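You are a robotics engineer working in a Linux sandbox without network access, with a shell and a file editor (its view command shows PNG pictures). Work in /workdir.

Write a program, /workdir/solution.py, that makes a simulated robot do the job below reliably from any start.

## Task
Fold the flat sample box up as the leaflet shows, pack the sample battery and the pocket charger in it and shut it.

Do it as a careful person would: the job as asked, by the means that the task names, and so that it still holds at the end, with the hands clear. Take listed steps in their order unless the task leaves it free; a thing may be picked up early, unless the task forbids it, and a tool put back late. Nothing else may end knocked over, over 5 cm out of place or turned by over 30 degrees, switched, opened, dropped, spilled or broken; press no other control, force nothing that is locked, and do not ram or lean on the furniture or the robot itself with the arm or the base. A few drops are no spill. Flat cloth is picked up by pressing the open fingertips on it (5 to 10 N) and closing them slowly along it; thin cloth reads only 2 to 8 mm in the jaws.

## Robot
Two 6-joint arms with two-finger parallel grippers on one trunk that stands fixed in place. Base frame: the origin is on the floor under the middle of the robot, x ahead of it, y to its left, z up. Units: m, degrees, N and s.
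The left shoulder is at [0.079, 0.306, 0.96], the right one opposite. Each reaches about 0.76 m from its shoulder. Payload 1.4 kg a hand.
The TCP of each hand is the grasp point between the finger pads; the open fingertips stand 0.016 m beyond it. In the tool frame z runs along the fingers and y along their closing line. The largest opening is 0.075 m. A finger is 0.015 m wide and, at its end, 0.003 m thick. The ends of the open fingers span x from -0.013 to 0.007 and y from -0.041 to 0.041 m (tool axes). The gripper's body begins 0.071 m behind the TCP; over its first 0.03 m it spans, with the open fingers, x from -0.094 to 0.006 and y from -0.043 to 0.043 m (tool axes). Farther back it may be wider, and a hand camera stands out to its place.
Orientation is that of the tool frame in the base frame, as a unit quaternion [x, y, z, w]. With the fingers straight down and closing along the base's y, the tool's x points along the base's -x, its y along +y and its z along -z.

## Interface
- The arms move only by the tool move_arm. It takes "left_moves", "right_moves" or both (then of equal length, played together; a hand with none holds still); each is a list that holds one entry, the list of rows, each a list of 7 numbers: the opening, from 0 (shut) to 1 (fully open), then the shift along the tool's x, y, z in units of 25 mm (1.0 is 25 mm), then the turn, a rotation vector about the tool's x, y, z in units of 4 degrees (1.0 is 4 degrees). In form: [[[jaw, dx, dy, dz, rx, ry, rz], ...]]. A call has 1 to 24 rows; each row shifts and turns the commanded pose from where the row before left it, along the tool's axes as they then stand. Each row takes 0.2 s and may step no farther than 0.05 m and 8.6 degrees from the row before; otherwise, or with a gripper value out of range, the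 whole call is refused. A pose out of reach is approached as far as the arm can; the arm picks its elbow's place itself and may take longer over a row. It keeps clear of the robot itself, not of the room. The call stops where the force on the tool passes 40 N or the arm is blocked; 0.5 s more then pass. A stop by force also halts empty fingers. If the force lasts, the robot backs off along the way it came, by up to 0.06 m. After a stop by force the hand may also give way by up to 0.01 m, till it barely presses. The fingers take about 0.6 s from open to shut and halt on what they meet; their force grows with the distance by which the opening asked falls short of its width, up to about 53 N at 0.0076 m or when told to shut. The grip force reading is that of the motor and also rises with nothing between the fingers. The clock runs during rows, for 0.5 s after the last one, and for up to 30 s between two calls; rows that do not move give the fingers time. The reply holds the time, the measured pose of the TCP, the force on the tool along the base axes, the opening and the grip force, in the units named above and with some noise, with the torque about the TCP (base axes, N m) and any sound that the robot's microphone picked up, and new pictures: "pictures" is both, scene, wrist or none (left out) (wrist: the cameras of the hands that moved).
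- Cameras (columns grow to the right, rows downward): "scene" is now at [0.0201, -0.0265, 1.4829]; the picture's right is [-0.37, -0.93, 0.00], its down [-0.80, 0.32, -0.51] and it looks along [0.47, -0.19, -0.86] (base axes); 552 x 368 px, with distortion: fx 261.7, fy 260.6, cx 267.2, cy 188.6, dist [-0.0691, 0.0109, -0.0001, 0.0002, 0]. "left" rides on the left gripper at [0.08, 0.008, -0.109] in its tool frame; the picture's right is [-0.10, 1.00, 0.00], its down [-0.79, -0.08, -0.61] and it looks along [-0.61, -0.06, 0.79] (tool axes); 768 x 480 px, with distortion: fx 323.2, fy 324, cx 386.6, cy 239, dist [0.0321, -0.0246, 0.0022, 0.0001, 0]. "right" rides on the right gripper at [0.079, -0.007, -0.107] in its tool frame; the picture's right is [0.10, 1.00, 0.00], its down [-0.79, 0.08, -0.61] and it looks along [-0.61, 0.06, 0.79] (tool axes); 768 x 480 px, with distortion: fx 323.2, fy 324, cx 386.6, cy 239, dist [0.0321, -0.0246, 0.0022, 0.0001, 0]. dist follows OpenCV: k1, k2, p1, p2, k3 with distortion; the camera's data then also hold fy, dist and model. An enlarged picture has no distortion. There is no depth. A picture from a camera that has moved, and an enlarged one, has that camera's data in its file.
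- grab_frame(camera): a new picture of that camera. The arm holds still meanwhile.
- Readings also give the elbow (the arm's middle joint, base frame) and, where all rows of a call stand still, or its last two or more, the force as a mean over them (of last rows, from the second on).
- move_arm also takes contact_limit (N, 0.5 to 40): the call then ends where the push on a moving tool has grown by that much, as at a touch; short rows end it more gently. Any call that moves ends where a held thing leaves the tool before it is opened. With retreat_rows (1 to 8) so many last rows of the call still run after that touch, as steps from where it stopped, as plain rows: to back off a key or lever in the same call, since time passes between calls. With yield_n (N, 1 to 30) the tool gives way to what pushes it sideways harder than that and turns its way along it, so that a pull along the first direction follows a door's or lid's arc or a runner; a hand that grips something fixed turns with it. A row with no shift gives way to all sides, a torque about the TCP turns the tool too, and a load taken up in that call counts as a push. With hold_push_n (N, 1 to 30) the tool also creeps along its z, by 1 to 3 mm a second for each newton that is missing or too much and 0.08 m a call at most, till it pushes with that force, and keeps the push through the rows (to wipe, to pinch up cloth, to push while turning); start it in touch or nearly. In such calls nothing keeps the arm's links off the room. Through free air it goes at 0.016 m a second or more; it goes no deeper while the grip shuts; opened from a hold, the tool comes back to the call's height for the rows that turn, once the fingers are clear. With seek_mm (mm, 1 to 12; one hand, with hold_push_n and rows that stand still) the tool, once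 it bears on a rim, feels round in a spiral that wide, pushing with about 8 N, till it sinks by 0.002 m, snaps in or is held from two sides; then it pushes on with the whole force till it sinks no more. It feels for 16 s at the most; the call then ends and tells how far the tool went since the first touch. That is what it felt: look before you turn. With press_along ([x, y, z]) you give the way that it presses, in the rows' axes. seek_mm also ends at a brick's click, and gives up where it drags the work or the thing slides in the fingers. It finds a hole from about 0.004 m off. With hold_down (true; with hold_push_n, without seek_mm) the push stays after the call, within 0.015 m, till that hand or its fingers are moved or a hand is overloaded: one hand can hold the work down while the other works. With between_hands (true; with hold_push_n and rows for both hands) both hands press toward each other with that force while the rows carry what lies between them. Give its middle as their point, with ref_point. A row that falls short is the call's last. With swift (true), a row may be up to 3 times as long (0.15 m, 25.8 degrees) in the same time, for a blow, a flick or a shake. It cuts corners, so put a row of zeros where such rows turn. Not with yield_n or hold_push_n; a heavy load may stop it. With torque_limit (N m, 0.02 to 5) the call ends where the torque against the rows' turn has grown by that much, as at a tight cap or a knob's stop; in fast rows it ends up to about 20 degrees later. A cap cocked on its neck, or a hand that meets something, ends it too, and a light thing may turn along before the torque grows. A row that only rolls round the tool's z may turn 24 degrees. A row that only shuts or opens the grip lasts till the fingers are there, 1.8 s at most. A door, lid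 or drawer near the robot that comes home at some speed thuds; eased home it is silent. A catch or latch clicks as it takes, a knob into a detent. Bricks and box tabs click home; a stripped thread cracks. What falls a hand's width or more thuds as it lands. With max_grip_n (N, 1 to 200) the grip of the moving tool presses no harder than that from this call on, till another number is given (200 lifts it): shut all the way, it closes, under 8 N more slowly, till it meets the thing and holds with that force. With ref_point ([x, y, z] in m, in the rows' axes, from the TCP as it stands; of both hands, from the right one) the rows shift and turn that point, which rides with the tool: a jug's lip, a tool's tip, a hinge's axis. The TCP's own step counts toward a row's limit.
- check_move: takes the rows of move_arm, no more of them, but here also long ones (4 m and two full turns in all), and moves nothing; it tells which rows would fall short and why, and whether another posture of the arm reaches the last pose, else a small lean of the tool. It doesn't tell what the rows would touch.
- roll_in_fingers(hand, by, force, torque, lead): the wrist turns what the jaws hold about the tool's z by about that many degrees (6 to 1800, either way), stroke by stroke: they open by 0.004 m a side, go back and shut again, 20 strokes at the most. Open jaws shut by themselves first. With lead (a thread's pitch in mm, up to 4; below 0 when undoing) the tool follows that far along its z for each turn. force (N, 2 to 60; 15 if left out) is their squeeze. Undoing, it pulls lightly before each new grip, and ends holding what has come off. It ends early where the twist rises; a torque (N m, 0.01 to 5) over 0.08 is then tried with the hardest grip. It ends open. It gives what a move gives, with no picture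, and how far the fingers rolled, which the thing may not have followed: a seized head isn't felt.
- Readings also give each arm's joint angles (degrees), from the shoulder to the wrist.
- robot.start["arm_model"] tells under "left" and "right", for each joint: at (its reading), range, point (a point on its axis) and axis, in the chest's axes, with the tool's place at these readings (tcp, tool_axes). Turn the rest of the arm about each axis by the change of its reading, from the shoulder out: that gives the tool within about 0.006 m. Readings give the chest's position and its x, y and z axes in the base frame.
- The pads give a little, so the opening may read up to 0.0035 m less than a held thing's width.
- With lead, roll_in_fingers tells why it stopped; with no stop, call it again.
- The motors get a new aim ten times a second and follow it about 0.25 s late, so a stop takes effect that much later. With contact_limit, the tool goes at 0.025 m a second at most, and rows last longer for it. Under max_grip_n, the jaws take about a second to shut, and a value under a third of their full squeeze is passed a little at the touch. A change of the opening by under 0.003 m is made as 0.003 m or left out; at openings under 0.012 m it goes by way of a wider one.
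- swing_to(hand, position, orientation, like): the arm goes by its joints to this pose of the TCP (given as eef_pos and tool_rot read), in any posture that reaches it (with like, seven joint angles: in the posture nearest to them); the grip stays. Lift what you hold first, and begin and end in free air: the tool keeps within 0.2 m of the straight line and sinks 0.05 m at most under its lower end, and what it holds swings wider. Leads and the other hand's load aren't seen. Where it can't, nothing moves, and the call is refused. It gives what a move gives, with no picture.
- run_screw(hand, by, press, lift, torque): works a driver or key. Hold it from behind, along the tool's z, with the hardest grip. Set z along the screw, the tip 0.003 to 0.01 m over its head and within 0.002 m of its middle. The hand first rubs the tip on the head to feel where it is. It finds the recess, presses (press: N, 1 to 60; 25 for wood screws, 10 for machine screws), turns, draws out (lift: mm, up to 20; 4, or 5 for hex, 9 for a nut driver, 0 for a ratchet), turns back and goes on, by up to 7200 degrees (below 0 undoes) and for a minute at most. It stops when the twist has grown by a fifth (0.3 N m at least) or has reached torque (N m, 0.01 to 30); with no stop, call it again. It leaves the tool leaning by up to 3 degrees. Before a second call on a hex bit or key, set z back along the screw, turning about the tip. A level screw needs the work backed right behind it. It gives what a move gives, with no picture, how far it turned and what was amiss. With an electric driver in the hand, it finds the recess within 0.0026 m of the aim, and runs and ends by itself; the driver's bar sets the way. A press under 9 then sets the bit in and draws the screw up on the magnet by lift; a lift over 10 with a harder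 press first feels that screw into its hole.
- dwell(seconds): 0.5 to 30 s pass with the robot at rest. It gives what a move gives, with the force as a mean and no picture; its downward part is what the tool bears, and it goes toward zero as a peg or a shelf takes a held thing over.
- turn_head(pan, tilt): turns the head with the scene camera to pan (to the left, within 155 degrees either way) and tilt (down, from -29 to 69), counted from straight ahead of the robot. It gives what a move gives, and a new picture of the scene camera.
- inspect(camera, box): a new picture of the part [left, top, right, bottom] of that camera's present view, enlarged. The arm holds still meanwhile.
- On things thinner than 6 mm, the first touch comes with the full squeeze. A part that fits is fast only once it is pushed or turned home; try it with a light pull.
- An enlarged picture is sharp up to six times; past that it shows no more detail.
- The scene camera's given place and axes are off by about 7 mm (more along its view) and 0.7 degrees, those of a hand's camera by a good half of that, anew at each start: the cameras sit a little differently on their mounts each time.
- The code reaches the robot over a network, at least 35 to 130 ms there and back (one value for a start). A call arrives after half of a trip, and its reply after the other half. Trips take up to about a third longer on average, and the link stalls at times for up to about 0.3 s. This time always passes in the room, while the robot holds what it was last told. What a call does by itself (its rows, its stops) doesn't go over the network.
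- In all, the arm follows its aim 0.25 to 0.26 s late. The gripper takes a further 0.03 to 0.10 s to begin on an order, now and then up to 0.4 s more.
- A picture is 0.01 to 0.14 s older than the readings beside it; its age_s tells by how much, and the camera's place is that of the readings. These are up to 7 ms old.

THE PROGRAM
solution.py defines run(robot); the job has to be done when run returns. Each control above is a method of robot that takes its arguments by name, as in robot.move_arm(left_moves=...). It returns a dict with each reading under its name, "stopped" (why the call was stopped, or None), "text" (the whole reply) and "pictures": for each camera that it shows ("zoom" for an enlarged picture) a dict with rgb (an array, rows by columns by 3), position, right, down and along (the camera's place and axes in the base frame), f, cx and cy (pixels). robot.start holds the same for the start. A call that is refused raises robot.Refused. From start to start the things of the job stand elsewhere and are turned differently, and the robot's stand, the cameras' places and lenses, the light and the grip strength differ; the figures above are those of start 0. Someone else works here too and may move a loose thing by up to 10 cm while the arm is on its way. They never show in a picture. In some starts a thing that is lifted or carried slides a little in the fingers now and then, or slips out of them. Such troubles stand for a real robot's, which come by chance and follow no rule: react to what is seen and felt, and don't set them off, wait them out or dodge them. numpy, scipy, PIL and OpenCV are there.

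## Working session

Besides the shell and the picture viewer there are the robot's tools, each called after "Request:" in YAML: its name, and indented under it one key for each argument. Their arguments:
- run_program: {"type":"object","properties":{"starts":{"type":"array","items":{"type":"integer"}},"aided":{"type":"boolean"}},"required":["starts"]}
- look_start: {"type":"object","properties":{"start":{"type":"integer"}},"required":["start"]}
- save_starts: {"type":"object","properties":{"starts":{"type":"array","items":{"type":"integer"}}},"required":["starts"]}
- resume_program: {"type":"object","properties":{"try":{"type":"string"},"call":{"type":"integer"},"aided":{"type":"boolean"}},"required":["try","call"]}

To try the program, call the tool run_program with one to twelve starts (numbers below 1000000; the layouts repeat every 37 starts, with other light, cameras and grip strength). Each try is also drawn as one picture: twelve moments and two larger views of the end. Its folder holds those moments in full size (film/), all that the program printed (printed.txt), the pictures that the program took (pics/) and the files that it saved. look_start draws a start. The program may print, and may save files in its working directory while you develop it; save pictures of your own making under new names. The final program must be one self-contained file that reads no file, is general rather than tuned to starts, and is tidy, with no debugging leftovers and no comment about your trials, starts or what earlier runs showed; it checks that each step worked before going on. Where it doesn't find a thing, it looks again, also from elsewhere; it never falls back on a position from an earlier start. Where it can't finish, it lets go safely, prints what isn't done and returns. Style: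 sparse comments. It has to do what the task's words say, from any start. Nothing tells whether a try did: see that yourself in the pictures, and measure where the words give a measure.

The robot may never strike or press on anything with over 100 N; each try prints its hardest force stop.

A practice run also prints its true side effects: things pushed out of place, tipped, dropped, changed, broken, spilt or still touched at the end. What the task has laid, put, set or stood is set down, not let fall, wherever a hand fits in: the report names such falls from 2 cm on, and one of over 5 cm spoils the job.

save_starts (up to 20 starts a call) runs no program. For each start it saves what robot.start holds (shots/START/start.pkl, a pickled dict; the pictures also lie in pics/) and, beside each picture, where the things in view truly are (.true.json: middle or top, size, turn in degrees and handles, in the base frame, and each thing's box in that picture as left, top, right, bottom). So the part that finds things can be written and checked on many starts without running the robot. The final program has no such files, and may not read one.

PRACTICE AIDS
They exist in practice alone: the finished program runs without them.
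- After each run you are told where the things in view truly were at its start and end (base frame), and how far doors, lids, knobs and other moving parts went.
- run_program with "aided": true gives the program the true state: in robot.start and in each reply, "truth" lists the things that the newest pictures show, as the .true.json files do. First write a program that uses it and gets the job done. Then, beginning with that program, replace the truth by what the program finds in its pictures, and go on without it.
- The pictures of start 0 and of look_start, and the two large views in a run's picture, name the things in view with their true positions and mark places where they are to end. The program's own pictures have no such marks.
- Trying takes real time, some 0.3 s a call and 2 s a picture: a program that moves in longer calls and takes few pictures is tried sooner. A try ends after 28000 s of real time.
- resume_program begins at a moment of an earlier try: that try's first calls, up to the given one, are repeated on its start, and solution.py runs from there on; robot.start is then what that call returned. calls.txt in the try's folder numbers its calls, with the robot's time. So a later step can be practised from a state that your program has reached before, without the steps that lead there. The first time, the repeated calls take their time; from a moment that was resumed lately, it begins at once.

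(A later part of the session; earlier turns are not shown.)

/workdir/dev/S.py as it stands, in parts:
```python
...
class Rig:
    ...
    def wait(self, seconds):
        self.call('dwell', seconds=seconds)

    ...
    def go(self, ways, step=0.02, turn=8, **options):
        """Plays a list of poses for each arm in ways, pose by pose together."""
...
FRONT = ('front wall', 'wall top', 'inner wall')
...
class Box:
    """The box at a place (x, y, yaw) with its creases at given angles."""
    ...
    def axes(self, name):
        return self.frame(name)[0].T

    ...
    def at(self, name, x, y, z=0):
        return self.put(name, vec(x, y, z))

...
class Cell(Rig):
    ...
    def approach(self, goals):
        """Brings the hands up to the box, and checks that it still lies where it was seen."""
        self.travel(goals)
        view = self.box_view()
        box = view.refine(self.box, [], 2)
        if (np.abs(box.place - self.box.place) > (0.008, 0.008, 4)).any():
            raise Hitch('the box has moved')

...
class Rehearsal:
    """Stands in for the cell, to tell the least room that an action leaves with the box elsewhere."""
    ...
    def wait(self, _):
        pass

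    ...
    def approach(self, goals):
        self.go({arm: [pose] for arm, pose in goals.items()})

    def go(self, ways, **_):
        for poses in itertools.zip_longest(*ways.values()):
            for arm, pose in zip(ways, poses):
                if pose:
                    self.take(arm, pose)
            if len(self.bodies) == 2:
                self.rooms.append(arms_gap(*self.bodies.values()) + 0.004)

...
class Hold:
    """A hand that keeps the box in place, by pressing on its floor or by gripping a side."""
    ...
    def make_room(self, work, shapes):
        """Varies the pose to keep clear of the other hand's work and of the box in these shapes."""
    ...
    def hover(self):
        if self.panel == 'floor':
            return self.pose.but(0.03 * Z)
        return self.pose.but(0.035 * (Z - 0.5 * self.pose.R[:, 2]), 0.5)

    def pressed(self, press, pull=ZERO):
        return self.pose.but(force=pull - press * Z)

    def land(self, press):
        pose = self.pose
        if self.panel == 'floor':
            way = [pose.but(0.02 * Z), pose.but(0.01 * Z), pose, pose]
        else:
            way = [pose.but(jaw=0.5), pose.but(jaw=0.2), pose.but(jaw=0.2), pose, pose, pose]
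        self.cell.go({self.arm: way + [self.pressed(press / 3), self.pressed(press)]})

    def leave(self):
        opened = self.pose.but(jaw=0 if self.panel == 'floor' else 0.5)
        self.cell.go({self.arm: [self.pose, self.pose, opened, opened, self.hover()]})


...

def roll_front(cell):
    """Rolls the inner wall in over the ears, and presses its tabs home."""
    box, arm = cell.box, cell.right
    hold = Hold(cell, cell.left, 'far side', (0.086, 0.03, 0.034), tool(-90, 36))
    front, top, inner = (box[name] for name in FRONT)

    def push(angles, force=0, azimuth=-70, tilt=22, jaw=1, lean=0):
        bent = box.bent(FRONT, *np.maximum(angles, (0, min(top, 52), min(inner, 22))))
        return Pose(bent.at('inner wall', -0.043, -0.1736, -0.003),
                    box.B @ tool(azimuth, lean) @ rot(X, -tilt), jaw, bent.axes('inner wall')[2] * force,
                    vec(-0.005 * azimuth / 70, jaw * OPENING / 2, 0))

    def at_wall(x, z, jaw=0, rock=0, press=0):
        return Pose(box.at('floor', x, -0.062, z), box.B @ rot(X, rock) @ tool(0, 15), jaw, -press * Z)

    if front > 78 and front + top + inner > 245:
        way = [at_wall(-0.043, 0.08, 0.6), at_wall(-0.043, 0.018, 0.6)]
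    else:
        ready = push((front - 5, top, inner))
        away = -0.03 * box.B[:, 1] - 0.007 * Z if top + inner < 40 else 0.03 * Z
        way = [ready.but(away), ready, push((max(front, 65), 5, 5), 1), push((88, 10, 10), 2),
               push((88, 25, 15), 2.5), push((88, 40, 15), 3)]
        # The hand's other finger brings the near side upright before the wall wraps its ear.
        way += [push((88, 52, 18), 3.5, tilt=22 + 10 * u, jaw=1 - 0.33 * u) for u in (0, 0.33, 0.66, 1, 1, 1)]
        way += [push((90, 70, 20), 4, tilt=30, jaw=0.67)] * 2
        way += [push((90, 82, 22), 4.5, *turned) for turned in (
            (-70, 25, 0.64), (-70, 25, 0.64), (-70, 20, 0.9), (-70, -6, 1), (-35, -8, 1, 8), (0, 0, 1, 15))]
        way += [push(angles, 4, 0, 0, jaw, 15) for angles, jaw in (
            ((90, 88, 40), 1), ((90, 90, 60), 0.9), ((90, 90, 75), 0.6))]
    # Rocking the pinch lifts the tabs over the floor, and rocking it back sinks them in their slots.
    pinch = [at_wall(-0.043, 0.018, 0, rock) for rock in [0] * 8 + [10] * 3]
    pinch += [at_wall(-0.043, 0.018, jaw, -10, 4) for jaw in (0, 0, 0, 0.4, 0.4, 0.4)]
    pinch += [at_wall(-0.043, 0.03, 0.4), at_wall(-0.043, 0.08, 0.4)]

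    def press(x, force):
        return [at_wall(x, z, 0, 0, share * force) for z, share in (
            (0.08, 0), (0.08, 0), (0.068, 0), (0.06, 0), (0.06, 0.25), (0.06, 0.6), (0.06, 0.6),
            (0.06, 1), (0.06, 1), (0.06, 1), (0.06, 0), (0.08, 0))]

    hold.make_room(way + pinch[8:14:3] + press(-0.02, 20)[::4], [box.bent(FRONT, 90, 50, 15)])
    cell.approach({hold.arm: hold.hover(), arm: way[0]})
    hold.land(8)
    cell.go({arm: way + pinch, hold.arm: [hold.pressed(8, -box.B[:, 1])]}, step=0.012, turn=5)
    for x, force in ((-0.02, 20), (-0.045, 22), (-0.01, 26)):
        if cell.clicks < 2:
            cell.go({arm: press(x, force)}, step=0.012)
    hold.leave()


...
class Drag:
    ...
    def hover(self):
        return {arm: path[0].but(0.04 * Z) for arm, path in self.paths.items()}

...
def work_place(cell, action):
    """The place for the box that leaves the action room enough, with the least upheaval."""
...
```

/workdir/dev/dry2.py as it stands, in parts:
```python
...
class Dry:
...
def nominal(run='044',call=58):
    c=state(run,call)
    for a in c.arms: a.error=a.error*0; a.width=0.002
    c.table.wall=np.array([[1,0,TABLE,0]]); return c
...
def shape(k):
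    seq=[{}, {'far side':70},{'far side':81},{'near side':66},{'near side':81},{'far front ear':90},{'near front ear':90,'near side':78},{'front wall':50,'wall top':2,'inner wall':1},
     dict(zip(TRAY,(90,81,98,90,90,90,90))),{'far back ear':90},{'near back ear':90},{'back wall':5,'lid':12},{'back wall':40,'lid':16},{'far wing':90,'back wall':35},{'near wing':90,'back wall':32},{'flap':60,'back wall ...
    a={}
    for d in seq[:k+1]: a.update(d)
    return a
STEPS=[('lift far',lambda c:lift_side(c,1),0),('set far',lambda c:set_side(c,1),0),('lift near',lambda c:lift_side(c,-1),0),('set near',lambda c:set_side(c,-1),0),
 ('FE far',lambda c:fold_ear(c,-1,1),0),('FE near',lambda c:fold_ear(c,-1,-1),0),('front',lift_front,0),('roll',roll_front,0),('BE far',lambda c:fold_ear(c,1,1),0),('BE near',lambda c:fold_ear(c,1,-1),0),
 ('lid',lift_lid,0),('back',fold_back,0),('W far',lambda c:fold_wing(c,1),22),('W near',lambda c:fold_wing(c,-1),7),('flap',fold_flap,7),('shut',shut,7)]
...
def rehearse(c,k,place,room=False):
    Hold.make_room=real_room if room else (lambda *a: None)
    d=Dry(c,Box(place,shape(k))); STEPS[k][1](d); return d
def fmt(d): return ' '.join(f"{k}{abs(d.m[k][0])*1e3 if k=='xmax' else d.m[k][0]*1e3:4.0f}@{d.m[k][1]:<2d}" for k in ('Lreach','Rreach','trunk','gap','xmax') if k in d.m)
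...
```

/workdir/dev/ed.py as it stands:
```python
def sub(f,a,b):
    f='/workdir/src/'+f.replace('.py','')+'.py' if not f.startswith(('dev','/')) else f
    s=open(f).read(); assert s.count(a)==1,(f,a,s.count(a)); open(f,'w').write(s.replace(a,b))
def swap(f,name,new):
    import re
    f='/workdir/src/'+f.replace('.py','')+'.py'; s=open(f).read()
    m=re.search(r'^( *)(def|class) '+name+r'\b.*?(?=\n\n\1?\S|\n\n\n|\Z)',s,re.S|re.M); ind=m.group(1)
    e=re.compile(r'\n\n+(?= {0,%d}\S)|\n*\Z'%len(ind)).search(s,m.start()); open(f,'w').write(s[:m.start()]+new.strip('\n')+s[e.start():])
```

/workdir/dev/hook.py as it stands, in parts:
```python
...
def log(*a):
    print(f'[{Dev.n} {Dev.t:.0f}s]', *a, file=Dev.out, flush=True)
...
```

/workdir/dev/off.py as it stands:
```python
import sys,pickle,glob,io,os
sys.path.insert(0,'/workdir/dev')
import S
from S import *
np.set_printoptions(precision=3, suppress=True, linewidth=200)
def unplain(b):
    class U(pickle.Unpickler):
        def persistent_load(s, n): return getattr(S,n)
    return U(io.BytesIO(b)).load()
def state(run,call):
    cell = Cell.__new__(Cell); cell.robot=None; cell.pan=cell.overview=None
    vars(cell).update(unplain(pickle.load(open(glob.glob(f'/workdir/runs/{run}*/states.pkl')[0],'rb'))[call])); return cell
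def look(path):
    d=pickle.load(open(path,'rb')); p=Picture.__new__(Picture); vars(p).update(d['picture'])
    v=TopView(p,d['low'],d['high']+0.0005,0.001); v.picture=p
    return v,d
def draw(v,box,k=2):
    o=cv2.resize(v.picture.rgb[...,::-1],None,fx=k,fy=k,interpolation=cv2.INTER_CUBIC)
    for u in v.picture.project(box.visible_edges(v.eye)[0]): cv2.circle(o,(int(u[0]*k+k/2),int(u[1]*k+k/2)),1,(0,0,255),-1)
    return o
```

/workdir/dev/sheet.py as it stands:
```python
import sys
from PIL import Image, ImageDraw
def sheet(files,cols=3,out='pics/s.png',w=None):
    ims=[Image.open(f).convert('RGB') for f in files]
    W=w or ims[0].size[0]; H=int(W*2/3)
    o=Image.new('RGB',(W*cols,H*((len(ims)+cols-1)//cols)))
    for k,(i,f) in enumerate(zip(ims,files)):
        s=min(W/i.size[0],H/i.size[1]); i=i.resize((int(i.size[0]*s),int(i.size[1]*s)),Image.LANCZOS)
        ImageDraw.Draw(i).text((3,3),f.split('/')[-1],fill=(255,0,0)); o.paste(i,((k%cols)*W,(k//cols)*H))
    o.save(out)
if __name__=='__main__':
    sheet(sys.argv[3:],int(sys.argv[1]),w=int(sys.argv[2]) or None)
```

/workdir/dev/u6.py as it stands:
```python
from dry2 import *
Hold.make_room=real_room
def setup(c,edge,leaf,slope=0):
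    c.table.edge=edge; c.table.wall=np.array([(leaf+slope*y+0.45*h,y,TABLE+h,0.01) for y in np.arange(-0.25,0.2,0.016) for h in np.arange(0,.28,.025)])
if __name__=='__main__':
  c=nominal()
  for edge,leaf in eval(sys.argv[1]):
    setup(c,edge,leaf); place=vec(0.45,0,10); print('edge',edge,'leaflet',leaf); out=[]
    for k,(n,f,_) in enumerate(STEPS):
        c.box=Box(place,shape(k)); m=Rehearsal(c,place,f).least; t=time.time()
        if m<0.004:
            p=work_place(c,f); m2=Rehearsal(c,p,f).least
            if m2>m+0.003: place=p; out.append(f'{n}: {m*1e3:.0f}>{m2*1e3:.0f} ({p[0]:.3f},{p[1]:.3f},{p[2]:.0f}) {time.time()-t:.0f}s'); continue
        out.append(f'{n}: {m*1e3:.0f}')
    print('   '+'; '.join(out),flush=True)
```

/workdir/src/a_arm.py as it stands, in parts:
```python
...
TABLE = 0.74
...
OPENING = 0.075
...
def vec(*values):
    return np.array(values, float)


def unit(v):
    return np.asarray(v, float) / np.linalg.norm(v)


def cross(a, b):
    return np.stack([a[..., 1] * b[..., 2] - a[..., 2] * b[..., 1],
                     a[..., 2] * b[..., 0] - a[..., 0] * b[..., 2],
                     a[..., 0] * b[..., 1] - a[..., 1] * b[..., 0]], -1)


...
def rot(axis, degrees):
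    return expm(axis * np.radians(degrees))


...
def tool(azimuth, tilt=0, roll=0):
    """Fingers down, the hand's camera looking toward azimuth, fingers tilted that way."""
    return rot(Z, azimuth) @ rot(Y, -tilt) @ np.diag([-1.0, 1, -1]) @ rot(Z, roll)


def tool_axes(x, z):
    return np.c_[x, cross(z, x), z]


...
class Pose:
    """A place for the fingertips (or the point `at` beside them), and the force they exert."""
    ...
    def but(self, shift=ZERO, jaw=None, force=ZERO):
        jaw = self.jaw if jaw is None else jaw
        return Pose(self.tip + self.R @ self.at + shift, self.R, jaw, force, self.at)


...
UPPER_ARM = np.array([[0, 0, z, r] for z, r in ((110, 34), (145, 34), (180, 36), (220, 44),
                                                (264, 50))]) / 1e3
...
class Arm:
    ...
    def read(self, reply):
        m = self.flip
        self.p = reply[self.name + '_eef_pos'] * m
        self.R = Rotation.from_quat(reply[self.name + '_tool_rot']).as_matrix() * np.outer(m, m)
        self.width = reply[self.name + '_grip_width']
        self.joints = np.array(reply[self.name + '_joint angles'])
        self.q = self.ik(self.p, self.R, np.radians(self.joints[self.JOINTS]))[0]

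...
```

```bash
cd /workdir && grep roll_front runs/052_start18/log.txt | sed -E 's/roll_front //; s/err\([^)]*\)//; s/box 0\.[0-9]* -0\.[0-9]* //; s/ +/ /g' | cut -c1-170 | head -24; ls runs/052_start18/pics | grep right.png | tr '\n' ' '
```

```text
[278 610s] 2 R[ -39 -137 77]d[-1 -4 1]F[ 2 1 -2]w74.5 L[93 36 37]d[ 1 -1 3]F[ 0 -1 -9]w1.9 | 17 S+=90 S-=79 FE+=90 FE-=90 fr=52
[281 613s] 4 R[-39 -51 105]d[-2 -2 -1]F[ 1 3 -2]w74.5 L[93 36 37]d[ 1 -1 3]F[ 0 -1 -9]w1.9 | 17 S+=90 S-=79 FE+=90 FE-=91 fr=90 top=8 in=7
[284 615s] 6 R[-36 -32 93]d[ 2 -7 2]F[ 2 5 -7]w74.5 L[93 36 37]d[ 1 -1 3]F[ 0 -1 -9]w1.9 | 17 S+=90 S-=79 FE+=92 FE-=94 fr=90 top=30 in=13
[287 616s] 8 R[-36 -25 86]d[ 2 -8 4]F[ 6 7 -12]w66.3 L[93 36 37]d[ 1 -1 3]F[ 0 -1 -9]w1.9 | 17 S+=90 S-=82 FE+=92 FE-=95 fr=90 top=40 in=16
[290 618s] 10 R[-38 -27 86]d[ -1 -10 4]F[ 12 11 -18]w50.5 L[93 36 37]d[ 1 -1 3]F[ 0 -1 -9]w1.9 | 17 S+=90 S-=91 FE+=92 FE-=92 fr=90 top=40 in=14
[293 619s] 12 R[-38 -27 86]d[ -1 -10 4]F[ 12 11 -18]w50.5 L[93 36 37]d[ 1 -1 3]F[ 0 -1 -9]w1.9 | 17 S+=90 S-=91 FE+=92 FE-=92 fr=90 top=40 in=14
[296 620s] 14 R[-40 -28 81]d[ 7 -12 17]F[ 19 15 -30]w50.3 L[91 36 37]d[10 3 3]F[-1 -2 -9]w2.1 | 16 S+=92 S-=91 FE+=92 FE-=92 fr=90 top=40 in=13
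[299 621s] 16 R[-41 -29 75]d[ 7 -12 23]F[ 20 15 -36]w47.4 L[91 35 36]d[10 3 2]F[-1 -2 -9]w2.1 | 16 S+=92 S-=91 FE+=92 FE-=91 fr=90 top=42 in=17
[302 623s] 18 R[-19 -20 61]d[29 -2 9]F[-2 -1 -7]w74.7 L[91 35 37]d[10 3 3]F[-1 -2 -9]w2.1 | 16 S+=92 S-=84 FE+=90 FE-=98 fr=90 top=62 in=29
[305 627s] 20 R[-22 -17 59]d[25 -1 7]F[-2 -1 -4]w74.5 L[91 36 37]d[10 3 3]F[-1 -2 -9]w2.1 | 16 S+=92 S-=85 FE+=90 FE-=97 fr=90 top=64 in=34
[308 629s] 22 R[-23 -35 34]d[23 -4 11]F[-1 -2 -6]w67.9 L[92 36 37]d[8 2 3]F[-1 -1 -9]w1.9 | 17 S+=91 S-=87 FE+=90 FE-=89 fr=88 top=72 in=70
[311 630s] 24 R[-25 -56 27]d[16 -4 9]F[-1 0 -4]w8.5 L[93 37 37]d[ 3 -2 3]F[ 0 -1 -8]w1.9 | 17 S+=91 S-=88 FE+=90 FE-=90 fr=90 top=70 in=111
[314 632s] 26 R[-25 -56 27]d[16 -4 9]F[-1 1 -4]w8.5 L[93 37 37]d[ 3 -2 3]F[ 0 -1 -8]w1.9 | 17 S+=91 S-=88 FE+=90 FE-=90 fr=90 top=70 in=111
[317 633s] 28 R[-25 -56 27]d[16 -4 9]F[-1 1 -4]w8.5 L[93 37 37]d[ 3 -2 3]F[ 0 -1 -8]w1.9 | 17 S+=91 S-=88 FE+=90 FE-=90 fr=90 top=70 in=111
[320 634s] 30 R[-25 -56 27]d[16 -4 9]F[-1 1 -4]w8.5 L[93 37 37]d[ 3 -2 3]F[ 0 -1 -8]w1.9 | 17 S+=91 S-=88 FE+=90 FE-=90 fr=90 top=70 in=111
[323 635s] 32 R[-25 -58 27]d[16 -8 9]F[ 0 4 -6]w10.0 L[93 36 37]d[ 3 -2 3]F[ 0 -1 -8]w1.9 | 18 S+=91 S-=88 FE+=90 FE-=90 fr=90 top=62 in=117
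[326 636s] 34 R[-25 -58 28]d[16 -8 10]F[ 0 4 -6]w10.0 L[93 36 37]d[ 3 -2 3]F[ 0 -1 -8]w1.9 | 18 S+=91 S-=88 FE+=90 FE-=90 fr=90 top=62 in=117
[329 638s] 36 R[-26 -56 28]d[10 1 10]F[ 1 -3 -9]w9.9 L[92 36 37]d[ 2 -2 3]F[ 0 -1 -8]w2.1 | 15 TILT1 S+=91 S-=88 FE+=90 FE-=90 fr=90 top=73 in=108
[332 639s] 38 R[-34 -51 18]d[4 5 0]F[-1 -1 -3]w30.0 L[92 38 37]d[ 2 -2 3]F[ 0 -1 -8]w1.9 | 15 S+=91 S-=88 FE+=90 FE-=90 fr=90 top=60 in=102
[335 640s] 40 R[-34 -51 18]d[4 5 0]F[-1 -1 -3]w30.0 L[92 38 37]d[ 2 -2 3]F[ 0 -1 -9]w1.9 | 15 S+=91 S-=88 FE+=90 FE-=90 fr=90 top=60 in=102
[338 643s] 42 R[-42 -56 79]d[-3 -2 -1]F[0 0 1]w29.8 L[92 37 37]d[ 2 -2 3]F[ 0 -1 -9]w1.9 | 16 S+=91 S-=82 FE+=90 FE-=88 fr=55 top=40 in=67
[341 644s] 2 R[-16 -55 82]d[-1 -1 2]F[ 0 0 -1]w0.0 | 16 S+=91 S-=82 FE+=90 FE-=88 fr=51 top=39 in=67
[344 646s] 4 R[-15 -55 69]d[ 1 -1 9]F[ 1 0 -6]w0.0 | 16 S+=91 S-=82 FE+=90 FE-=88 fr=50 top=41 in=72
[347 647s] 6 R[-16 -54 66]d[ 0 -1 6]F[ 1 0 -16]w0.0 | 16 S+=91 S-=82 FE+=90 FE-=89 fr=50 top=41 in=73
325_right.png 328_right.png 331_right.png 334_right.png 337_right.png 340_right.png 343_right.png 346_right.png 349_right.png 352_right.png 356_right.png 359_right.png 362_right.png 365_right.png 368_right.png 371_right.png 374_right.png 377_right.png 380_right.png 383_right.png 386_right.png 389_right.png 392_right.png 395_right.png 398_right.png 401_right.png 404_right.png 407_right.png 410_right.png 413_right.png 416_right.png 419_right.png 422_right.png 426_right.png 429_right.png 432_right.png 435_right.png 438_right.png 441_right.png 
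```

```bash
cd /workdir && python3 dev/sheet.py 3 530 runs/052_start18/pics/{331,334,337,346,349,356}_right.png runs/052_start18/pics/{333,345,355}_zoom.png
```

```text
(no output)
```

View /workdir/pics/s.png

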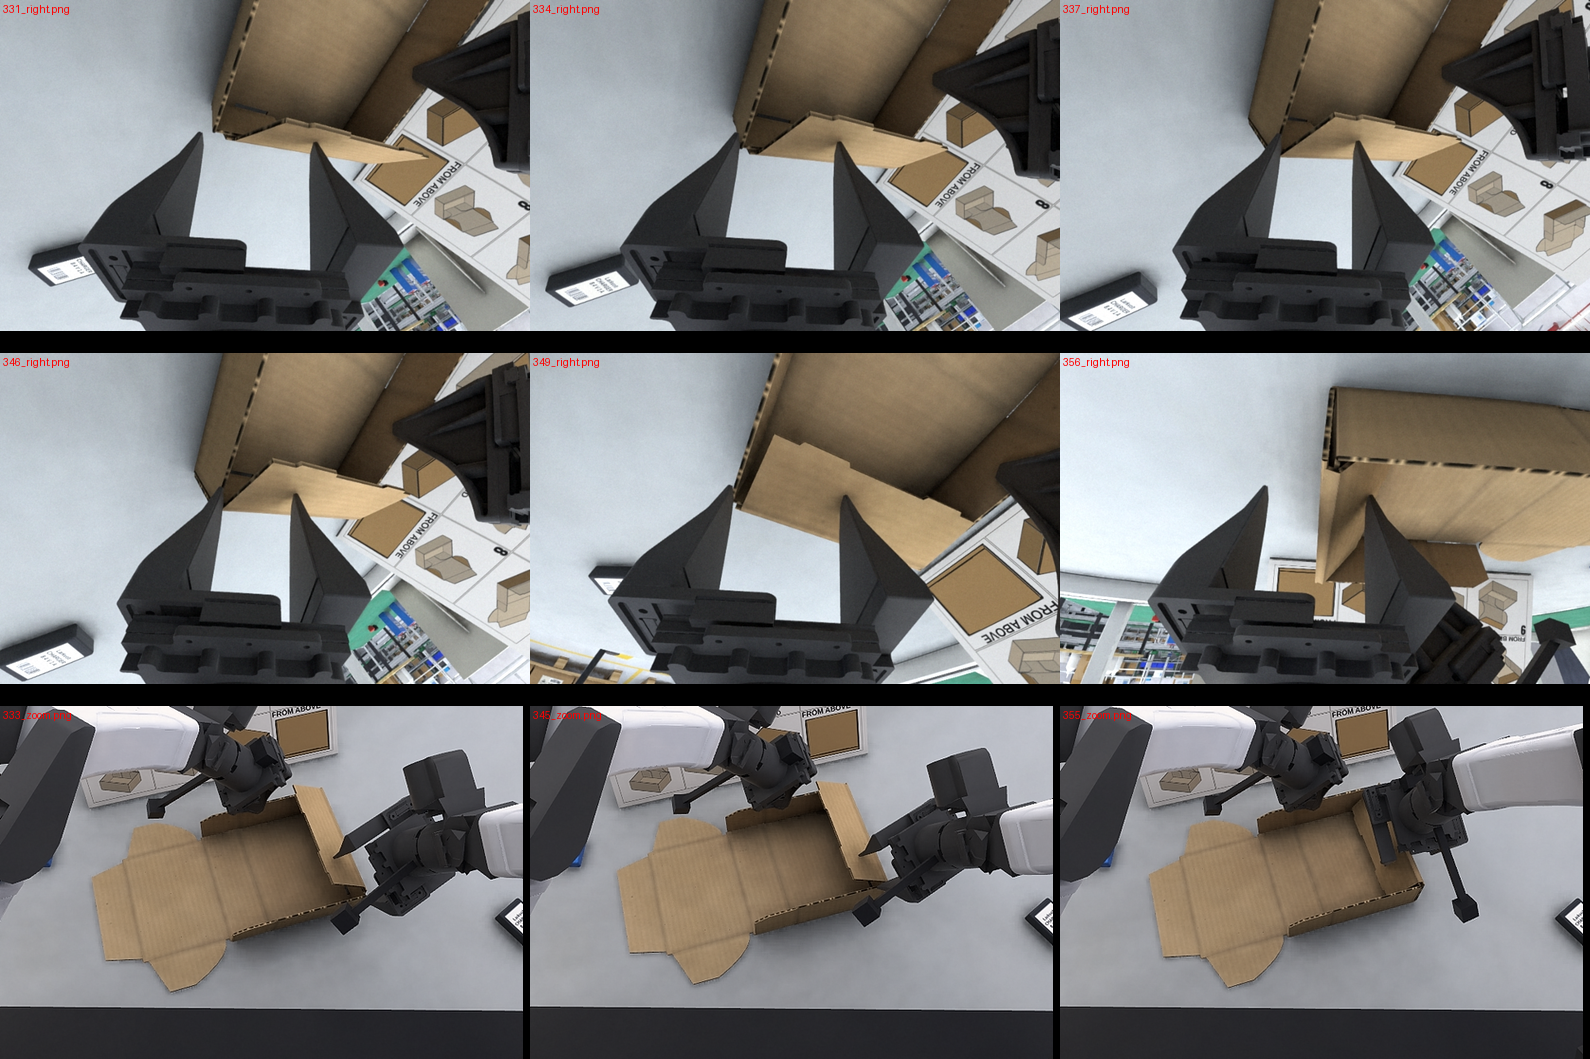

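```bash
cd /workdir && cat > dev/u8.py <<'E'
from dry2 import *
c=state('050',268); print(c.box.place, c.right.error)
Hold.make_room=lambda *a: None
d=Dry(c,c.box); roll_front(d)
for r in d.rows:
    if r[1]=='R': print(r[0],*r[2:])
    if r[0]>56: break
r=Rehearsal(c,c.box.place,roll_front); print(r.least)
E
python3 dev/u8.py; grep -n "" runs/052_start18/calls.txt | sed -n '298,304p' | cut -c1-250
```

```text
[ 0.402 -0.074 16.375] [ 0.006 -0.001  0.007  0.083  0.053 -0.038  0.025  0.014  0.   ]
1 [-14  14 135  11  70  44] 0 105 [-14  14 135  11  70  44]
10 [-14  14 135  11  70  44] 0 105 [-14  14 135  11  70  44]
11 [ -8  10 138  11  72  50] 0 102 [ -8  10 138  11  72  50]
12 [ -1   3 139  15  74  57] 0 110 [ -1   3 140  15  73  57]
13 [ 10  -1 141  14  78  68] 0 104 [ 11  -1 142  15  76  68]
14 [ 14   0 143  12  79  71] 0 96 [ 14   0 143  13  78  71]
15 [ 16   1 144   9  80  74] 0 85 [ 17   2 144  11  79  73]
16 [ 18   3 145   6  80  75] 0 73 [ 18   4 145   8  80  75]
17 [ 18   3 147   1  79  75] 0 69 [ 18   4 148   3  79  75]
18 [ 17   3 150  -5  78  75] 0 65 [ 17   3 150  -2  78  75]
19 [ 17   2 152 -10  77  76] 0 60 [ 17   3 153  -8  77  75]
20 [ 17   2 152 -10  77  76] 0 60 [ 17   3 153  -8  77  75]
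21 [ 17   2 152 -10  77  76] 0 60 [ 17   3 153  -8  77  75]
22 [ 19   7 152 -13  78  77] 0 49 [ 19   8 152 -10  80  77]
24 [ 20  10 147  -7  80  77] 0 54 [ 20  11 148  -4  83  77]
25 [ 20  10 147  -7  80  77] 0 54 [ 20  11 148  -4  83  77]
26 [ 20  11 144   1  82  77] 0 57 [ 20  11 145   3  84  77]
27 [ 24  24 116  41  88  80] 0 113 [ 24  25 116  41  91  80]
28 [ 29  25 113  38  98  51] 0 71 [ 29  26 113  38 100  50]
29 [ 27  19 123  18  90  12] 0 60 [ 26  20 124  19  92  12]
30 [ 25  21 125  14  89  11] 0 60 [ 25  22 125  15  93  10]
31 [ 24  23 126  11  89  10] 0 64 [ 23  24 126  12  93   9]
32 [ 24  24 126  10  89  10] 0 65 [ 23  24 126  11  93   9]
33 [ 25  24 126  10  89  11] 0 63 [ 25  24 126  10  89  11]
34 [ 25  24 126  10  89  11] 0 63 [ 25  24 126  10  89  11]
35 [ 25  24 126  10  89  11] 0 63 [ 25  24 126  10  89  11]
36 [ 25  24 126  10  89  11] 0 63 [ 25  24 126  10  89  11]
37 [ 25  24 126  10  89  11] 0 63 [ 25  24 126  10  89  11]
38 [ 25  24 126  10  89  11] 0 63 [ 25  24 126  10  89  11]
39 [ 25  24 126  10  89  11] 0 63 [ 25  24 126  10  89  11]
40 [ 25  24 126  10  89  11] 0 63 [ 25  24 126  10  89  11]
41 [ 20  24 127   8  78   8] 0 69 [ 20  24 127   8  78   8]
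42 [ 20  24 127   8  78   8] 0 69 [ 20  24 127   8  78   8]
43 [ 20  24 127   8  78   8] 0 69 [ 20  24 127   8  78   8]
44 [ 31  26 123  13 100  14] 0 52 [ 31  27 124  14  99  15]
45 [ 31  26 123  13 100  14] 0 52 [ 31  27 124  14  99  15]
46 [ 31  26 123  13 100  14] 0 52 [ 31  27 124  14  99  15]
47 [ 31  26 123  13 100  14] 0 52 [ 31  27 124  14  99  15]
48 [ 31  26 123  13 100  14] 0 52 [ 31  27 124  14  99  15]
49 [ 31  26 123  13 100  14] 0 52 [ 31  27 124  14  99  15]
50 [ 25  22 125  13  89  11] 0 63 [ 25  22 125  13  89  11]
51 [ 25  15 121  24  89  11] 0 81 [ 25  15 121  24  89  11]
52 [ 25  19 115  26  89  11] 0 100 [ 25  19 115  26  89  11]
53 [ 25  19 115  26  89  11] 0 100 [ 25  19 115  26  89  11]
54 [ 25  21 116  23  89  11] 0 95 [ 25  21 116  23  89  11]
55 [ 25  22 117  22  89  11] 0 92 [ 25  22 117  22  89  11]
56 [ 25  22 117  22  89  11] 0 84 [ 25  23 118  22  89  11]
57 [ 25  22 117  22  89  11] 0 73 [ 25  25 119  23  89  11]
0.015663701949796032
298:298 621.5 s inspect
299:299 621.6 s grab_frame
300:300 623.4 s move_arm
301:301 623.4 s inspect
302:302 623.5 s grab_frame
303:303 627.3 s move_arm
304:304 627.3 s inspect
```

```bash
cd /workdir && grep -c roll_front runs/04[4-8]*/log.txt; grep -E "roll_front|heard" runs/046*/log.txt | sed -E 's/roll_front //; s/err\([^)]*\)//; s/box 0\.[0-9]* -0\.[0-9]* //; s/ +/ /g; s/ L\[[^|]*\|//' | cut -c1-130 | head -40
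```

```text
runs/044_start5/log.txt:0
runs/045_start5/log.txt:0
runs/046_start5/log.txt:27
runs/047_start5/log.txt:0
runs/048_start5/log.txt:0
[178 427s] 3 R[ -48 -115 97]d[-2 1 -2]F[-2 -1 3]w75.0 1 S+=90 S-=77 FE+=90 FE-=89 fr=70 top=2
[181 430s] 6 R[-47 -57 87]d[ -1 -15 -4]F[ 1 5 -5]w75.0 0 S+=90 S-=77 FE+=96 FE-=94 fr=91 top=24 in=12
[184 431s] 9 R[-47 -48 76]d[ -1 -13 -6]F[ 2 5 -6]w58.9 0 S+=90 S-=84 FE+=101 FE-=95 fr=91 top=43 in=20
[187 432s] 12 R[-52 -49 72]d[ -5 -14 -9]F[ 3 5 -7]w50.7 0 S+=90 S-=89 FE+=96 FE-=96 fr=91 top=49 in=20
[190 434s] 15 R[-52 -44 50]d[ -5 -15 -2]F[ 5 6 -15]w47.5 0 S+=90 S-=91 FE+=93 FE-=94 fr=91 top=98 in=21
[193 437s] 18 R[-48 -37 48]d[-1 -9 -4]F[-1 0 -3]w75.0 0 S+=90 S-=91 FE+=93 FE-=93 fr=90 top=97 in=17
[196 441s] 21 R[-48 -45 37]d[ -1 -10 2]F[ 0 0 -7]w75.0 0 S+=90 S-=91 FE+=91 FE-=91 fr=90 top=99 in=33
[199 443s] 24 R[-49 -66 25]d[ 1 -2 7]F[ 1 0 -5]w19.3 2 S+=90 S-=89 FE+=90 FE-=90 fr=90 top=88 in=75
[202 444s] 27 R[-49 -67 25]d[ 1 -2 7]F[ 1 0 -5]w19.1 2 S+=90 S-=89 FE+=90 FE-=90 fr=90 top=87 in=76
[205 446s] 30 R[-49 -66 25]d[ 1 -2 7]F[ 1 0 -5]w18.7 2 S+=90 S-=89 FE+=90 FE-=90 fr=90 top=85 in=78
[208 448s] 33 R[-49 -71 26]d[ 2 -6 8]F[ 2 5 -9]w11.2 2 S+=90 S-=88 FE+=90 FE-=90 fr=90 top=70 in=108
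[211 450s] 36 R[-49 -72 29]d[ 2 1 11]F[ 2 -1 -6]w10.3 0 TILT2 S+=91 S-=88 FE+=90 FE-=90 fr=90 top=77 in=103 bk=2
[214 451s] 39 R[-49 -72 26]d[2 1 8]F[ 1 1 -6]w8.4 0 S+=91 S-=88 FE+=90 FE-=90 fr=90 top=71 in=110
[217 454s] 42 R[-48 -73 26]d[3 1 8]F[ 1 1 -6]w30.4 0 S+=91 S-=88 FE+=90 FE-=90 fr=90 top=70 in=109
[220 456s] 43 R[-53 -73 76]d[-1 -1 -4]F[-1 0 3]w30.4 0 S+=91 S-=88 FE+=90 FE-=90 fr=90 top=70 in=109
[223 458s] 3 R[-27 -72 69]d[1 0 1]F[ 0 0 -1]w0.0 | 0 S+=91 S-=88 FE+=90 FE-=90 fr=90 top=70 in=109
[226 460s] 6 R[-29 -73 62]d[-1 -1 2]F[ 0 0 -13]w0.0 | 0 S+=91 S-=88 FE+=90 FE-=90 fr=90 top=70 in=108
[229 461s] 9 R[-30 -73 61]d[-2 -1 1]F[ 0 0 -21]w0.0 | 0 S+=91 S-=88 FE+=90 FE-=90 fr=90 top=70 in=108
[232 464s] 12 R[-30 -73 75]d[-2 -1 -5]F[0 0 3]w0.0 | 0 S+=91 S-=88 FE+=90 FE-=90 fr=90 top=70 in=108
[235 466s] 3 R[-54 -73 70]d[0 0 2]F[ 0 0 -1]w0.0 | 0 S+=91 S-=88 FE+=90 FE-=90 fr=90 top=70 in=108
[238 468s] 6 R[-55 -72 62]d[-2 0 2]F[ 0 0 -15]w0.0 | 0 S+=91 S-=88 FE+=90 FE-=90 fr=90 top=70 in=108
[241 470s] 9 R[-57 -74 60]d[-4 -1 0]F[ 0 0 -23]w0.0 | 0 S+=91 S-=88 FE+=90 FE-=90 fr=90 top=70 in=108
[244 472s] 12 R[-55 -75 78]d[-1 -2 -2]F[0 0 1]w0.0 | 0 S+=91 S-=88 FE+=90 FE-=90 fr=90 top=70 in=108
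[247 474s] 3 R[-18 -72 71]d[0 0 3]F[ 0 0 -2]w0.0 | 0 S+=91 S-=88 FE+=90 FE-=90 fr=90 top=70 in=108
[250 476s] 6 R[-20 -72 62]d[-2 0 2]F[ 0 0 -17]w0.0 | 0 S+=91 S-=88 FE+=90 FE-=90 fr=90 top=70 in=107
[253 478s] 9 R[-23 -73 58]d[-5 -1 -2]F[ 0 0 -26]w0.0 | 0 S+=91 S-=88 FE+=90 FE-=90 fr=90 top=70 in=107
[256 481s] 12 R[-21 -73 76]d[-3 -1 -4]F[0 0 2]w0.0 | 0 S+=91 S-=88 FE+=90 FE-=90 fr=90 top=70 in=107
```

```bash
cd /workdir
python3 - <<'E'
import sys; sys.path.insert(0,'dev')
from ed import *
swap('f_folds','roll_front','''
def roll_front(cell):
    """Rolls the inner wall in over the ears, and presses its tabs home."""
    box, arm = cell.box, cell.right
    hold = Hold(cell, cell.left, 'far side', (0.086, 0.03, 0.034), tool(-90, 36))
    front, rolled = box['front wall'], box['wall top'] + box['inner wall']

    def push(wall, roll, force=0, tilt=33, jaw=1, azimuth=-85, lean=0):
        roll = max(roll, rolled)
        top, reach = min(90, 0.78 * roll), np.interp(roll, (108, 150), (0.032, 0.04))
        bent = box.bent(FRONT, wall, top, roll - top)
        point = bent.at('inner wall', -0.046, -0.1316 - reach, -0.003)
        tilt = min(tilt, np.degrees(np.arcsin(min(1, (point[2] - TABLE - 0.02) / jaw / OPENING))))
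        force = bent.axes('inner wall')[2] * force + box.B[:, 0] * 5 * (1 - jaw) * (tilt > 20)
        return Pose(point, box.B @ tool(azimuth, lean) @ rot(X, -tilt), jaw, force,
                    vec(-0.005 * azimuth / 85, jaw * OPENING / 2, 0))

    def at_wall(x, z, jaw=0, rock=0, press=0):
        return Pose(box.at('floor', x, -0.062, z), box.B @ rot(X, rock) @ tool(0, 15), jaw, -press * Z)

    def pinch(jaw=0, rock=0, press=0):
        return at_wall(-0.046, 0.02, jaw, rock, press)

    def press(x, force):
        return [at_wall(x, z, 0, 0, share * force) for z, share in (
            (0.08, 0), (0.08, 0), (0.068, 0), (0.06, 0), (0.06, 0.25), (0.06, 0.6), (0.06, 0.6),
            (0.06, 1), (0.06, 1), (0.06, 1), (0.06, 0), (0.08, 0))]

    ready = push(front - 5, 0)
    capture = [ready.but(-0.03 * box.bent(FRONT[0], front - 5).axes('inner wall')[2]), ready,
               push(max(front, 65), 10, 1.5), push(88, 20, 3), push(88, 40, 4), push(88, 55, 4.5)]
    # The hand's other finger brings the near side upright before the wall wraps its ear.
    capture += [push(88, 62, 5, 33 + 10 * u, 1 - 0.3 * u) for u in (0, 0.33, 0.66, 1, 1, 1)]
    capture += [push(90, 78, 6, 40, 0.67), push(90, 92, 6.5, 34, 0.62), push(90, 108, 6.5, 28, 0.58)]
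    roll = [push(90, 108, 6.5, *turned) for turned in (
        (22, 0.9), (-6, 1, -75), (-8, 1, -38, 8), (0, 1, 0, 15))]
    roll += [push(90, angle, 5, 0, jaw, 0, 15) for angle, jaw in ((128, 1), (150, 0.9), (165, 0.6))]
    roll += [pinch()] * 8
    # Rocking the pinch lifts the tabs over the floor, and rocking it back sinks them in their slots.
    seat = [pinch(0, 10)] * 3 + [pinch(0, -17, 8)] * 4 + [pinch(0.4, -17, 8)] * 3
    seat += [at_wall(-0.046, 0.03, 0.4), at_wall(-0.046, 0.08, 0.4)]
    seated = front > 78 and front + rolled > 245
    if seated:
        capture, roll = [at_wall(-0.046, 0.08, 0.6)], [pinch(0.6)] + roll[-8:]
    hold.make_room(capture + roll + seat[::3] + press(-0.02, 20)[::4], [box.bent(FRONT, 90, 50, 15)])
    cell.approach({hold.arm: hold.hover(), arm: capture[0]})
    hold.land(9)
    cell.go({arm: capture, hold.arm: [hold.pressed(9, -2 * box.B[:, 1])]}, step=0.012, turn=5)
    cell.wait(6)
    cell.go({arm: roll, hold.arm: [hold.pressed(9)]}, step=0.012, turn=5)
    cell.wait(4)
    cell.go({arm: seat}, step=0.012, turn=5)
    for x, force in ((-0.02, 20), (-0.045, 22), (-0.01, 26)):
        if cell.clicks < 2:
            cell.go({arm: press(x, force)}, step=0.012)
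    hold.leave()
''')
E
./build; cat > dev/u9.py <<'E'
from u6 import *
c=nominal()
k=int(sys.argv[1]); n,f,_=STEPS[k]
for edge,leaf in [(0.2,0.55),(0.25,0.62),(0.31,0.68),(0.365,0.73)]:
    setup(c,edge,leaf); c.box=Box((0.41,-0.05,5),shape(k)); m=Rehearsal(c,c.box.place,f).least
    p=work_place(c,f); print(n,edge,round(m*1e3),p,round(Rehearsal(c,p,f).least*1e3),fmt(rehearse(c,k,p)))
E
python3 dev/u9.py 7; python3 dev/u9.py 0;  python3 dev/u9.py 1
```

```text
roll 0.2 5 [ 0.4   -0.048 10.   ] 14 Lreach 148@1  Rreach  27@25 trunk  36@22 gap  10@47 xmax 557@2 
roll 0.25 11 [ 0.4   -0.048 10.   ] 14 Lreach 148@1  Rreach  27@25 trunk  36@22 gap  10@47 xmax 557@2 
roll 0.31 11 [ 0.4   -0.048 10.   ] 14 Lreach 148@1  Rreach  27@25 trunk  36@22 gap  10@47 xmax 557@2 
roll 0.365 -5 [ 0.43  -0.048  7.5  ] 14 Lreach 125@1  Rreach  25@25 trunk  63@72 gap  10@47 xmax 593@2 
lift far 0.2 -41 [ 0.37  -0.048  2.5  ] 8 Lreach 142@34 Rreach  22@13 trunk  28@11 gap   4@11 xmax 605@16
lift far 0.25 -41 [ 0.385 -0.048 -5.   ] 17 Lreach 162@34 Rreach  17@13 trunk  35@8  gap  16@11 xmax 614@1 
lift far 0.31 -41 [  0.4    -0.046 -15.   ] 17 Lreach 172@11 Rreach  17@13 trunk  37@11 gap  26@11 xmax 624@11
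lift far 0.365 -41 [  0.44   -0.046 -37.5  ] 17 Lreach 104@34 Rreach  23@13 trunk  63@9  gap  64@25 xmax 648@11
set far 0.2 -28 [ 0.37  -0.048 -5.   ] 5 Lreach 162@28 Rreach  60@1  trunk  23@17 gap  58@16 xmax 628@8 
set far 0.25 -20 [ 0.385 -0.048  0.   ] 17 Lreach 149@28 Rreach  19@1  trunk  42@17 gap  23@1  xmax 652@8 
set far 0.31 -20 [ 0.4   -0.048 -5.   ] 20 Lreach 162@28 Rreach  28@1  trunk  52@17 gap  37@1  xmax 658@8 
set far 0.365 -20 [  0.445  -0.048 -20.   ] 14 Lreach 157@28 Rreach  60@1  trunk  79@17 gap  64@14 xmax 669@8 
```

```bash
cd /workdir && ./build "RESUME=(50,268); Dev.trace=('roll_front',); Dev.shots=2; Dev.cams=('right',); Dev.stop=lambda step: Dev.n>280"; cat > dev/tr <<'E'
#!/bin/bash
# compact trace: dev/tr RUN [keep L]
grep -E "\]     |heard|HITCH|=====|\] see|STOPPED" /workdir/runs/$1*/log.txt | sed -E 's/^\[([0-9]+) [0-9]+s\] +[a-z_]+ ([0-9])/\1 #\2/; s/err\([^)]*\)//; s/box 0\.[0-9]* -?0\.[0-9]* //; s/ +/ /g; s/\[ /[/g' | { [ -z "$2" ] && sed -E 's/ L\[[^|R]*//' || cat; } | cut -c1-${W:-170}
E
chmod +x dev/tr
```

```text
(no output)
```

Request:
resume_program:
  try: "050_start18"
  call: 268
  aided: true

```text
start 18: the program ran to its end; ended at 639 s after 37 calls; force stops 1, the hardest at 40 N; side effects: none; picture: runs/053_start18/film.png
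truly, at the start (base frame, m): flat sample box middle [0.35, -0.115, 0.741], turned 14.0 degrees; sample battery middle [0.406, 0.219, 0.748], turned 178.0 degrees; flat sample box inside top [0.35, -0.114, 0.743], turned 14.0 degrees; pocket charger middle [0.305, -0.402, 0.749], turned -52.0 degrees; flat sample box lid middle [0.305, 0.065, 0.741], turned to -0.0 degrees (shut 90.0, open 0.0); flat sample box left lid wing middle [0.204, 0.043, 0.741], turned to 0.0 degrees (shut 90.0, open 0.0); flat sample box back wall middle [0.327, -0.022, 0.741], turned to -0.0 degrees (shut 90.0, open 0.0); flat sample box lid flap middle [0.285, 0.149, 0.741], turned to -0.0 degrees (shut 90.0, open 0.0); flat sample box left back ear middle [0.216, -0.053, 0.741], turned to 0.0 degrees (shut 90.0, open 0.0); flat sample box right lid wing middle [0.405, 0.093, 0.741], turned to 0.0 degrees (shut 90.0, open 0.0); flat sample box right back ear middle [0.44, 0.002, 0.741], turned to 0.0 degrees (shut 90.0, open 0.0); flat sample box wall top middle [0.381, -0.24, 0.741], turned to -0.0 degrees (shut 90.0, open 0.0); flat sample box front wall middle [0.373, -0.208, 0.741], turned to -0.0 degrees (shut 90.0, open 0.0); flat sample box left front ear middle [0.261, -0.233, 0.741], turned to -0.0 degrees (shut 90.0, open 0.0); flat sample box inner wall middle [0.389, -0.271, 0.741], turned to -0.0 degrees (shut 90.0, open 0.0); flat sample box left side middle [0.238, -0.143, 0.741], turned to -0.0 degrees (shut 90.0, open 0.0)
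truly, at the end (base frame, m): flat sample box middle [0.394, -0.08, 0.742], turned 18.0 degrees; sample battery middle [0.419, 0.327, 0.748], turned 179.0 degrees; flat sample box inside top [0.393, -0.078, 0.743], turned 18.0 degrees; pocket charger middle [0.305, -0.402, 0.749], turned -52.0 degrees; flat sample box lid flap middle [0.308, 0.178, 0.742], turned to 0.0 degrees (shut 90.0, open 0.0); flat sample box inner wall middle [0.427, -0.178, 0.822], turned to 7.9 degrees (shut 90.0, open 0.0); flat sample box wall top middle [0.426, -0.178, 0.79], turned to 31.8 degrees (shut 90.0, open 0.0); flat sample box left front ear middle [0.355, -0.159, 0.774], turned to 89.8 degrees (shut 90.0, open 0.0); flat sample box front wall middle [0.421, -0.161, 0.764], turned to 50.8 degrees (shut 90.0, open 0.0); flat sample box left side middle [0.308, -0.108, 0.77], turned to 82.0 degrees (shut 90.0, open 0.0)
truly, parts that move: flat sample box lid turns from 90 (shut) to 0 (open) degrees: -0 at the start, -0 to 0.1 on the way, 0 at the end; flat sample box left lid wing turns from 90 (shut) to 0 (open) degrees: 0 at the start, 0 to 0 on the way, 0 at the end; flat sample box back wall turns from 90 (shut) to 0 (open) degrees: -0 at the start, -0.2 to 0.1 on the way, -0 at the end; flat sample box lid flap turns from 90 (shut) to 0 (open) degrees: -0 at the start, -0 to -0 on the way, 0 at the end; flat sample box left back ear turns from 90 (shut) to 0 (open) degrees: 0 at the start, -0.9 to 0 on the way, -0.8 at the end; flat sample box right lid wing turns from 90 (shut) to 0 (open) degrees: 0 at the start, 0 to 0.1 on the way, 0.1 at the end; flat sample box right back ear turns from 90 (shut) to 0 (open) degrees: 0 at the start, 0 to 0.1 on the way, 0.1 at the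 end; flat sample box wall top turns from 90 (shut) to 0 (open) degrees: -0 at the start, -0 to 61.6 on the way, 31.8 at the end
Hitch: stopped in row 4 (right hand): the force on the tool passed its limit at 40 N (the readings are from after the stop); the commanded pose is now the measured one
END box 0.394 -0.080 18 err(6,8,0.1) S+~73 S-=82 FE+~93 FE-=90 fr=51 top=32(est 24) in=8(est 16) 305 calls
```

```bash
cd /workdir && dev/tr 053 | head -40
```

```text
[268 0s] ===== the inner wall
278 #2 R[-41 -131 69]d[0 -4 1]F[3 1 -3]w74.5| 17 S+=91 S-=79 FE+=90 FE-=90 fr=56
281 #4 R[-43 -54 95]d[-3 -1 -2]F[3 4 -4]w74.5| 16 S+=91 S-=79 FE+=90 FE-=91 fr=90 top=9 in=7
284 #6 R[-40 -42 85]d[0 -9 0]F[6 6 -10]w74.5| 16 S+=91 S-=79 FE+=97 FE-=94 fr=91 top=28 in=12
287 #8 R[-41 -38 79]d[-1 -9 -3]F[4 5 -7]w67.8| 16 S+=91 S-=79 FE+=98 FE-=97 fr=91 top=40 in=12
290 #10 R[-44 -38 77]d[-4 -9 -5]F[7 5 -8]w53.2| 16 S+=91 S-=88 FE+=95 FE-=95 fr=91 top=45 in=12
293 #12 R[-44 -38 77]d[-4 -9 -5]F[7 5 -8]w53.2| 16 S+=91 S-=88 FE+=95 FE-=95 fr=91 top=45 in=12
[294 621s] STOPPED stopped in row 4 (right hand): the force on the tool passed its limit at 40 N (the readings are from after the stop); the commanded pose is now the mea
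[294 621s] HITCH ('stopped in row 4 (right hand): the force on the tool passed its limit at 40 N (the readings are from after the stop); the commanded pose is now the mea
[305 639s] see 18 S+~73 S-=82 FE+~93 FE-=90 fr=51 top=32(est 24) in=8(est 16) 2s
[305 639s] ===== the inner wall
```

```bash
cd /workdir && python3 - <<'E'
import sys; sys.path.insert(0,'dev')
from ed import *
s=open('src/f_folds.py').read()
a=s.index('    def push(wall, roll, force=0, tilt=33'); b=s.index('    def at_wall(')
s=s[:a]+'''    def push(wall, roll, force=0, inward=0, span=None, lean=0):
        """One finger on the inner wall; the other a span away, or else beside the near side."""
        roll = max(roll, rolled)
        top, reach = min(90, 0.78 * roll), np.interp(roll, (108, 150), (0.032, 0.04))
        bent = box.bent(FRONT, wall, top, roll - top)
        point = bent.at('inner wall', -0.046, -0.1316 - reach, -0.003)
        if span is None:
            here = (point - box.at('floor', 0, 0)) @ box.B
            outside = vec(-0.109, here[1] - 0.005, max(0.045, here[2] - 0.04))
            span = here - outside - inward * (vec(-0.085, -0.041, 0.045) - outside)
        y, width = unit(span), np.linalg.norm(span)
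        down = unit(y * y[2] - Z)
        return Pose(point, box.B @ tool_axes(cross(y, down), down) @ rot(Y, -lean),
                    min(1, width / OPENING), bent.axes('inner wall')[2] * force + box.B[:, 0] * inward,
                    vec(0.005 * y[0], width / 2, 0))

'''+s[b:]
a=s.index('    capture += [push(88, 62, 5, 33'); b=s.index('    roll += [pinch()] * 8')
s=s[:a]+'''    capture += [push(88, 60, 4.5, inward) for inward in (0, 0.33, 0.66, 1, 1, 1)]
    capture += [push(90, *angle_force, 1) for angle_force in ((70, 5.5), (82, 6), (95, 6.5), (108, 6.5))]
    roll = [push(90, 108, 6.5, 0, vec(*span) / 1e3, lean) for *span, lean in (
        (62, 16, 6, 0), (68, 28, -12, 0), (48, 56, -12, 8), (0, 75, 0, 15))]
    roll += [push(90, angle, 5, 0, width * Y, 15) for angle, width in ((128, 0.075), (150, 0.068), (165, 0.045))]
'''+s[b:]
open('src/f_folds.py','w').write(s)
E
./build "RESUME=(50,268); Dev.trace=('roll_front',); Dev.shots=2; Dev.cams=('right',); Dev.stop=lambda step: Dev.n>280"; python3 dev/u9.py 7
```

```text
roll 0.2 5 [ 0.4   -0.048 10.   ] 14 Lreach 148@1  Rreach  31@16 trunk  36@21 gap  10@48 xmax 557@2 
roll 0.25 13 [ 0.4   -0.048 10.   ] 14 Lreach 148@1  Rreach  31@16 trunk  36@21 gap  10@48 xmax 557@2 
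roll 0.31 13 [ 0.4   -0.048 10.   ] 14 Lreach 148@1  Rreach  31@16 trunk  36@21 gap  10@48 xmax 557@2 
roll 0.365 -5 [ 0.43  -0.048  7.5  ] 14 Lreach 125@1  Rreach  29@16 trunk  63@73 gap  10@48 xmax 593@2 
```

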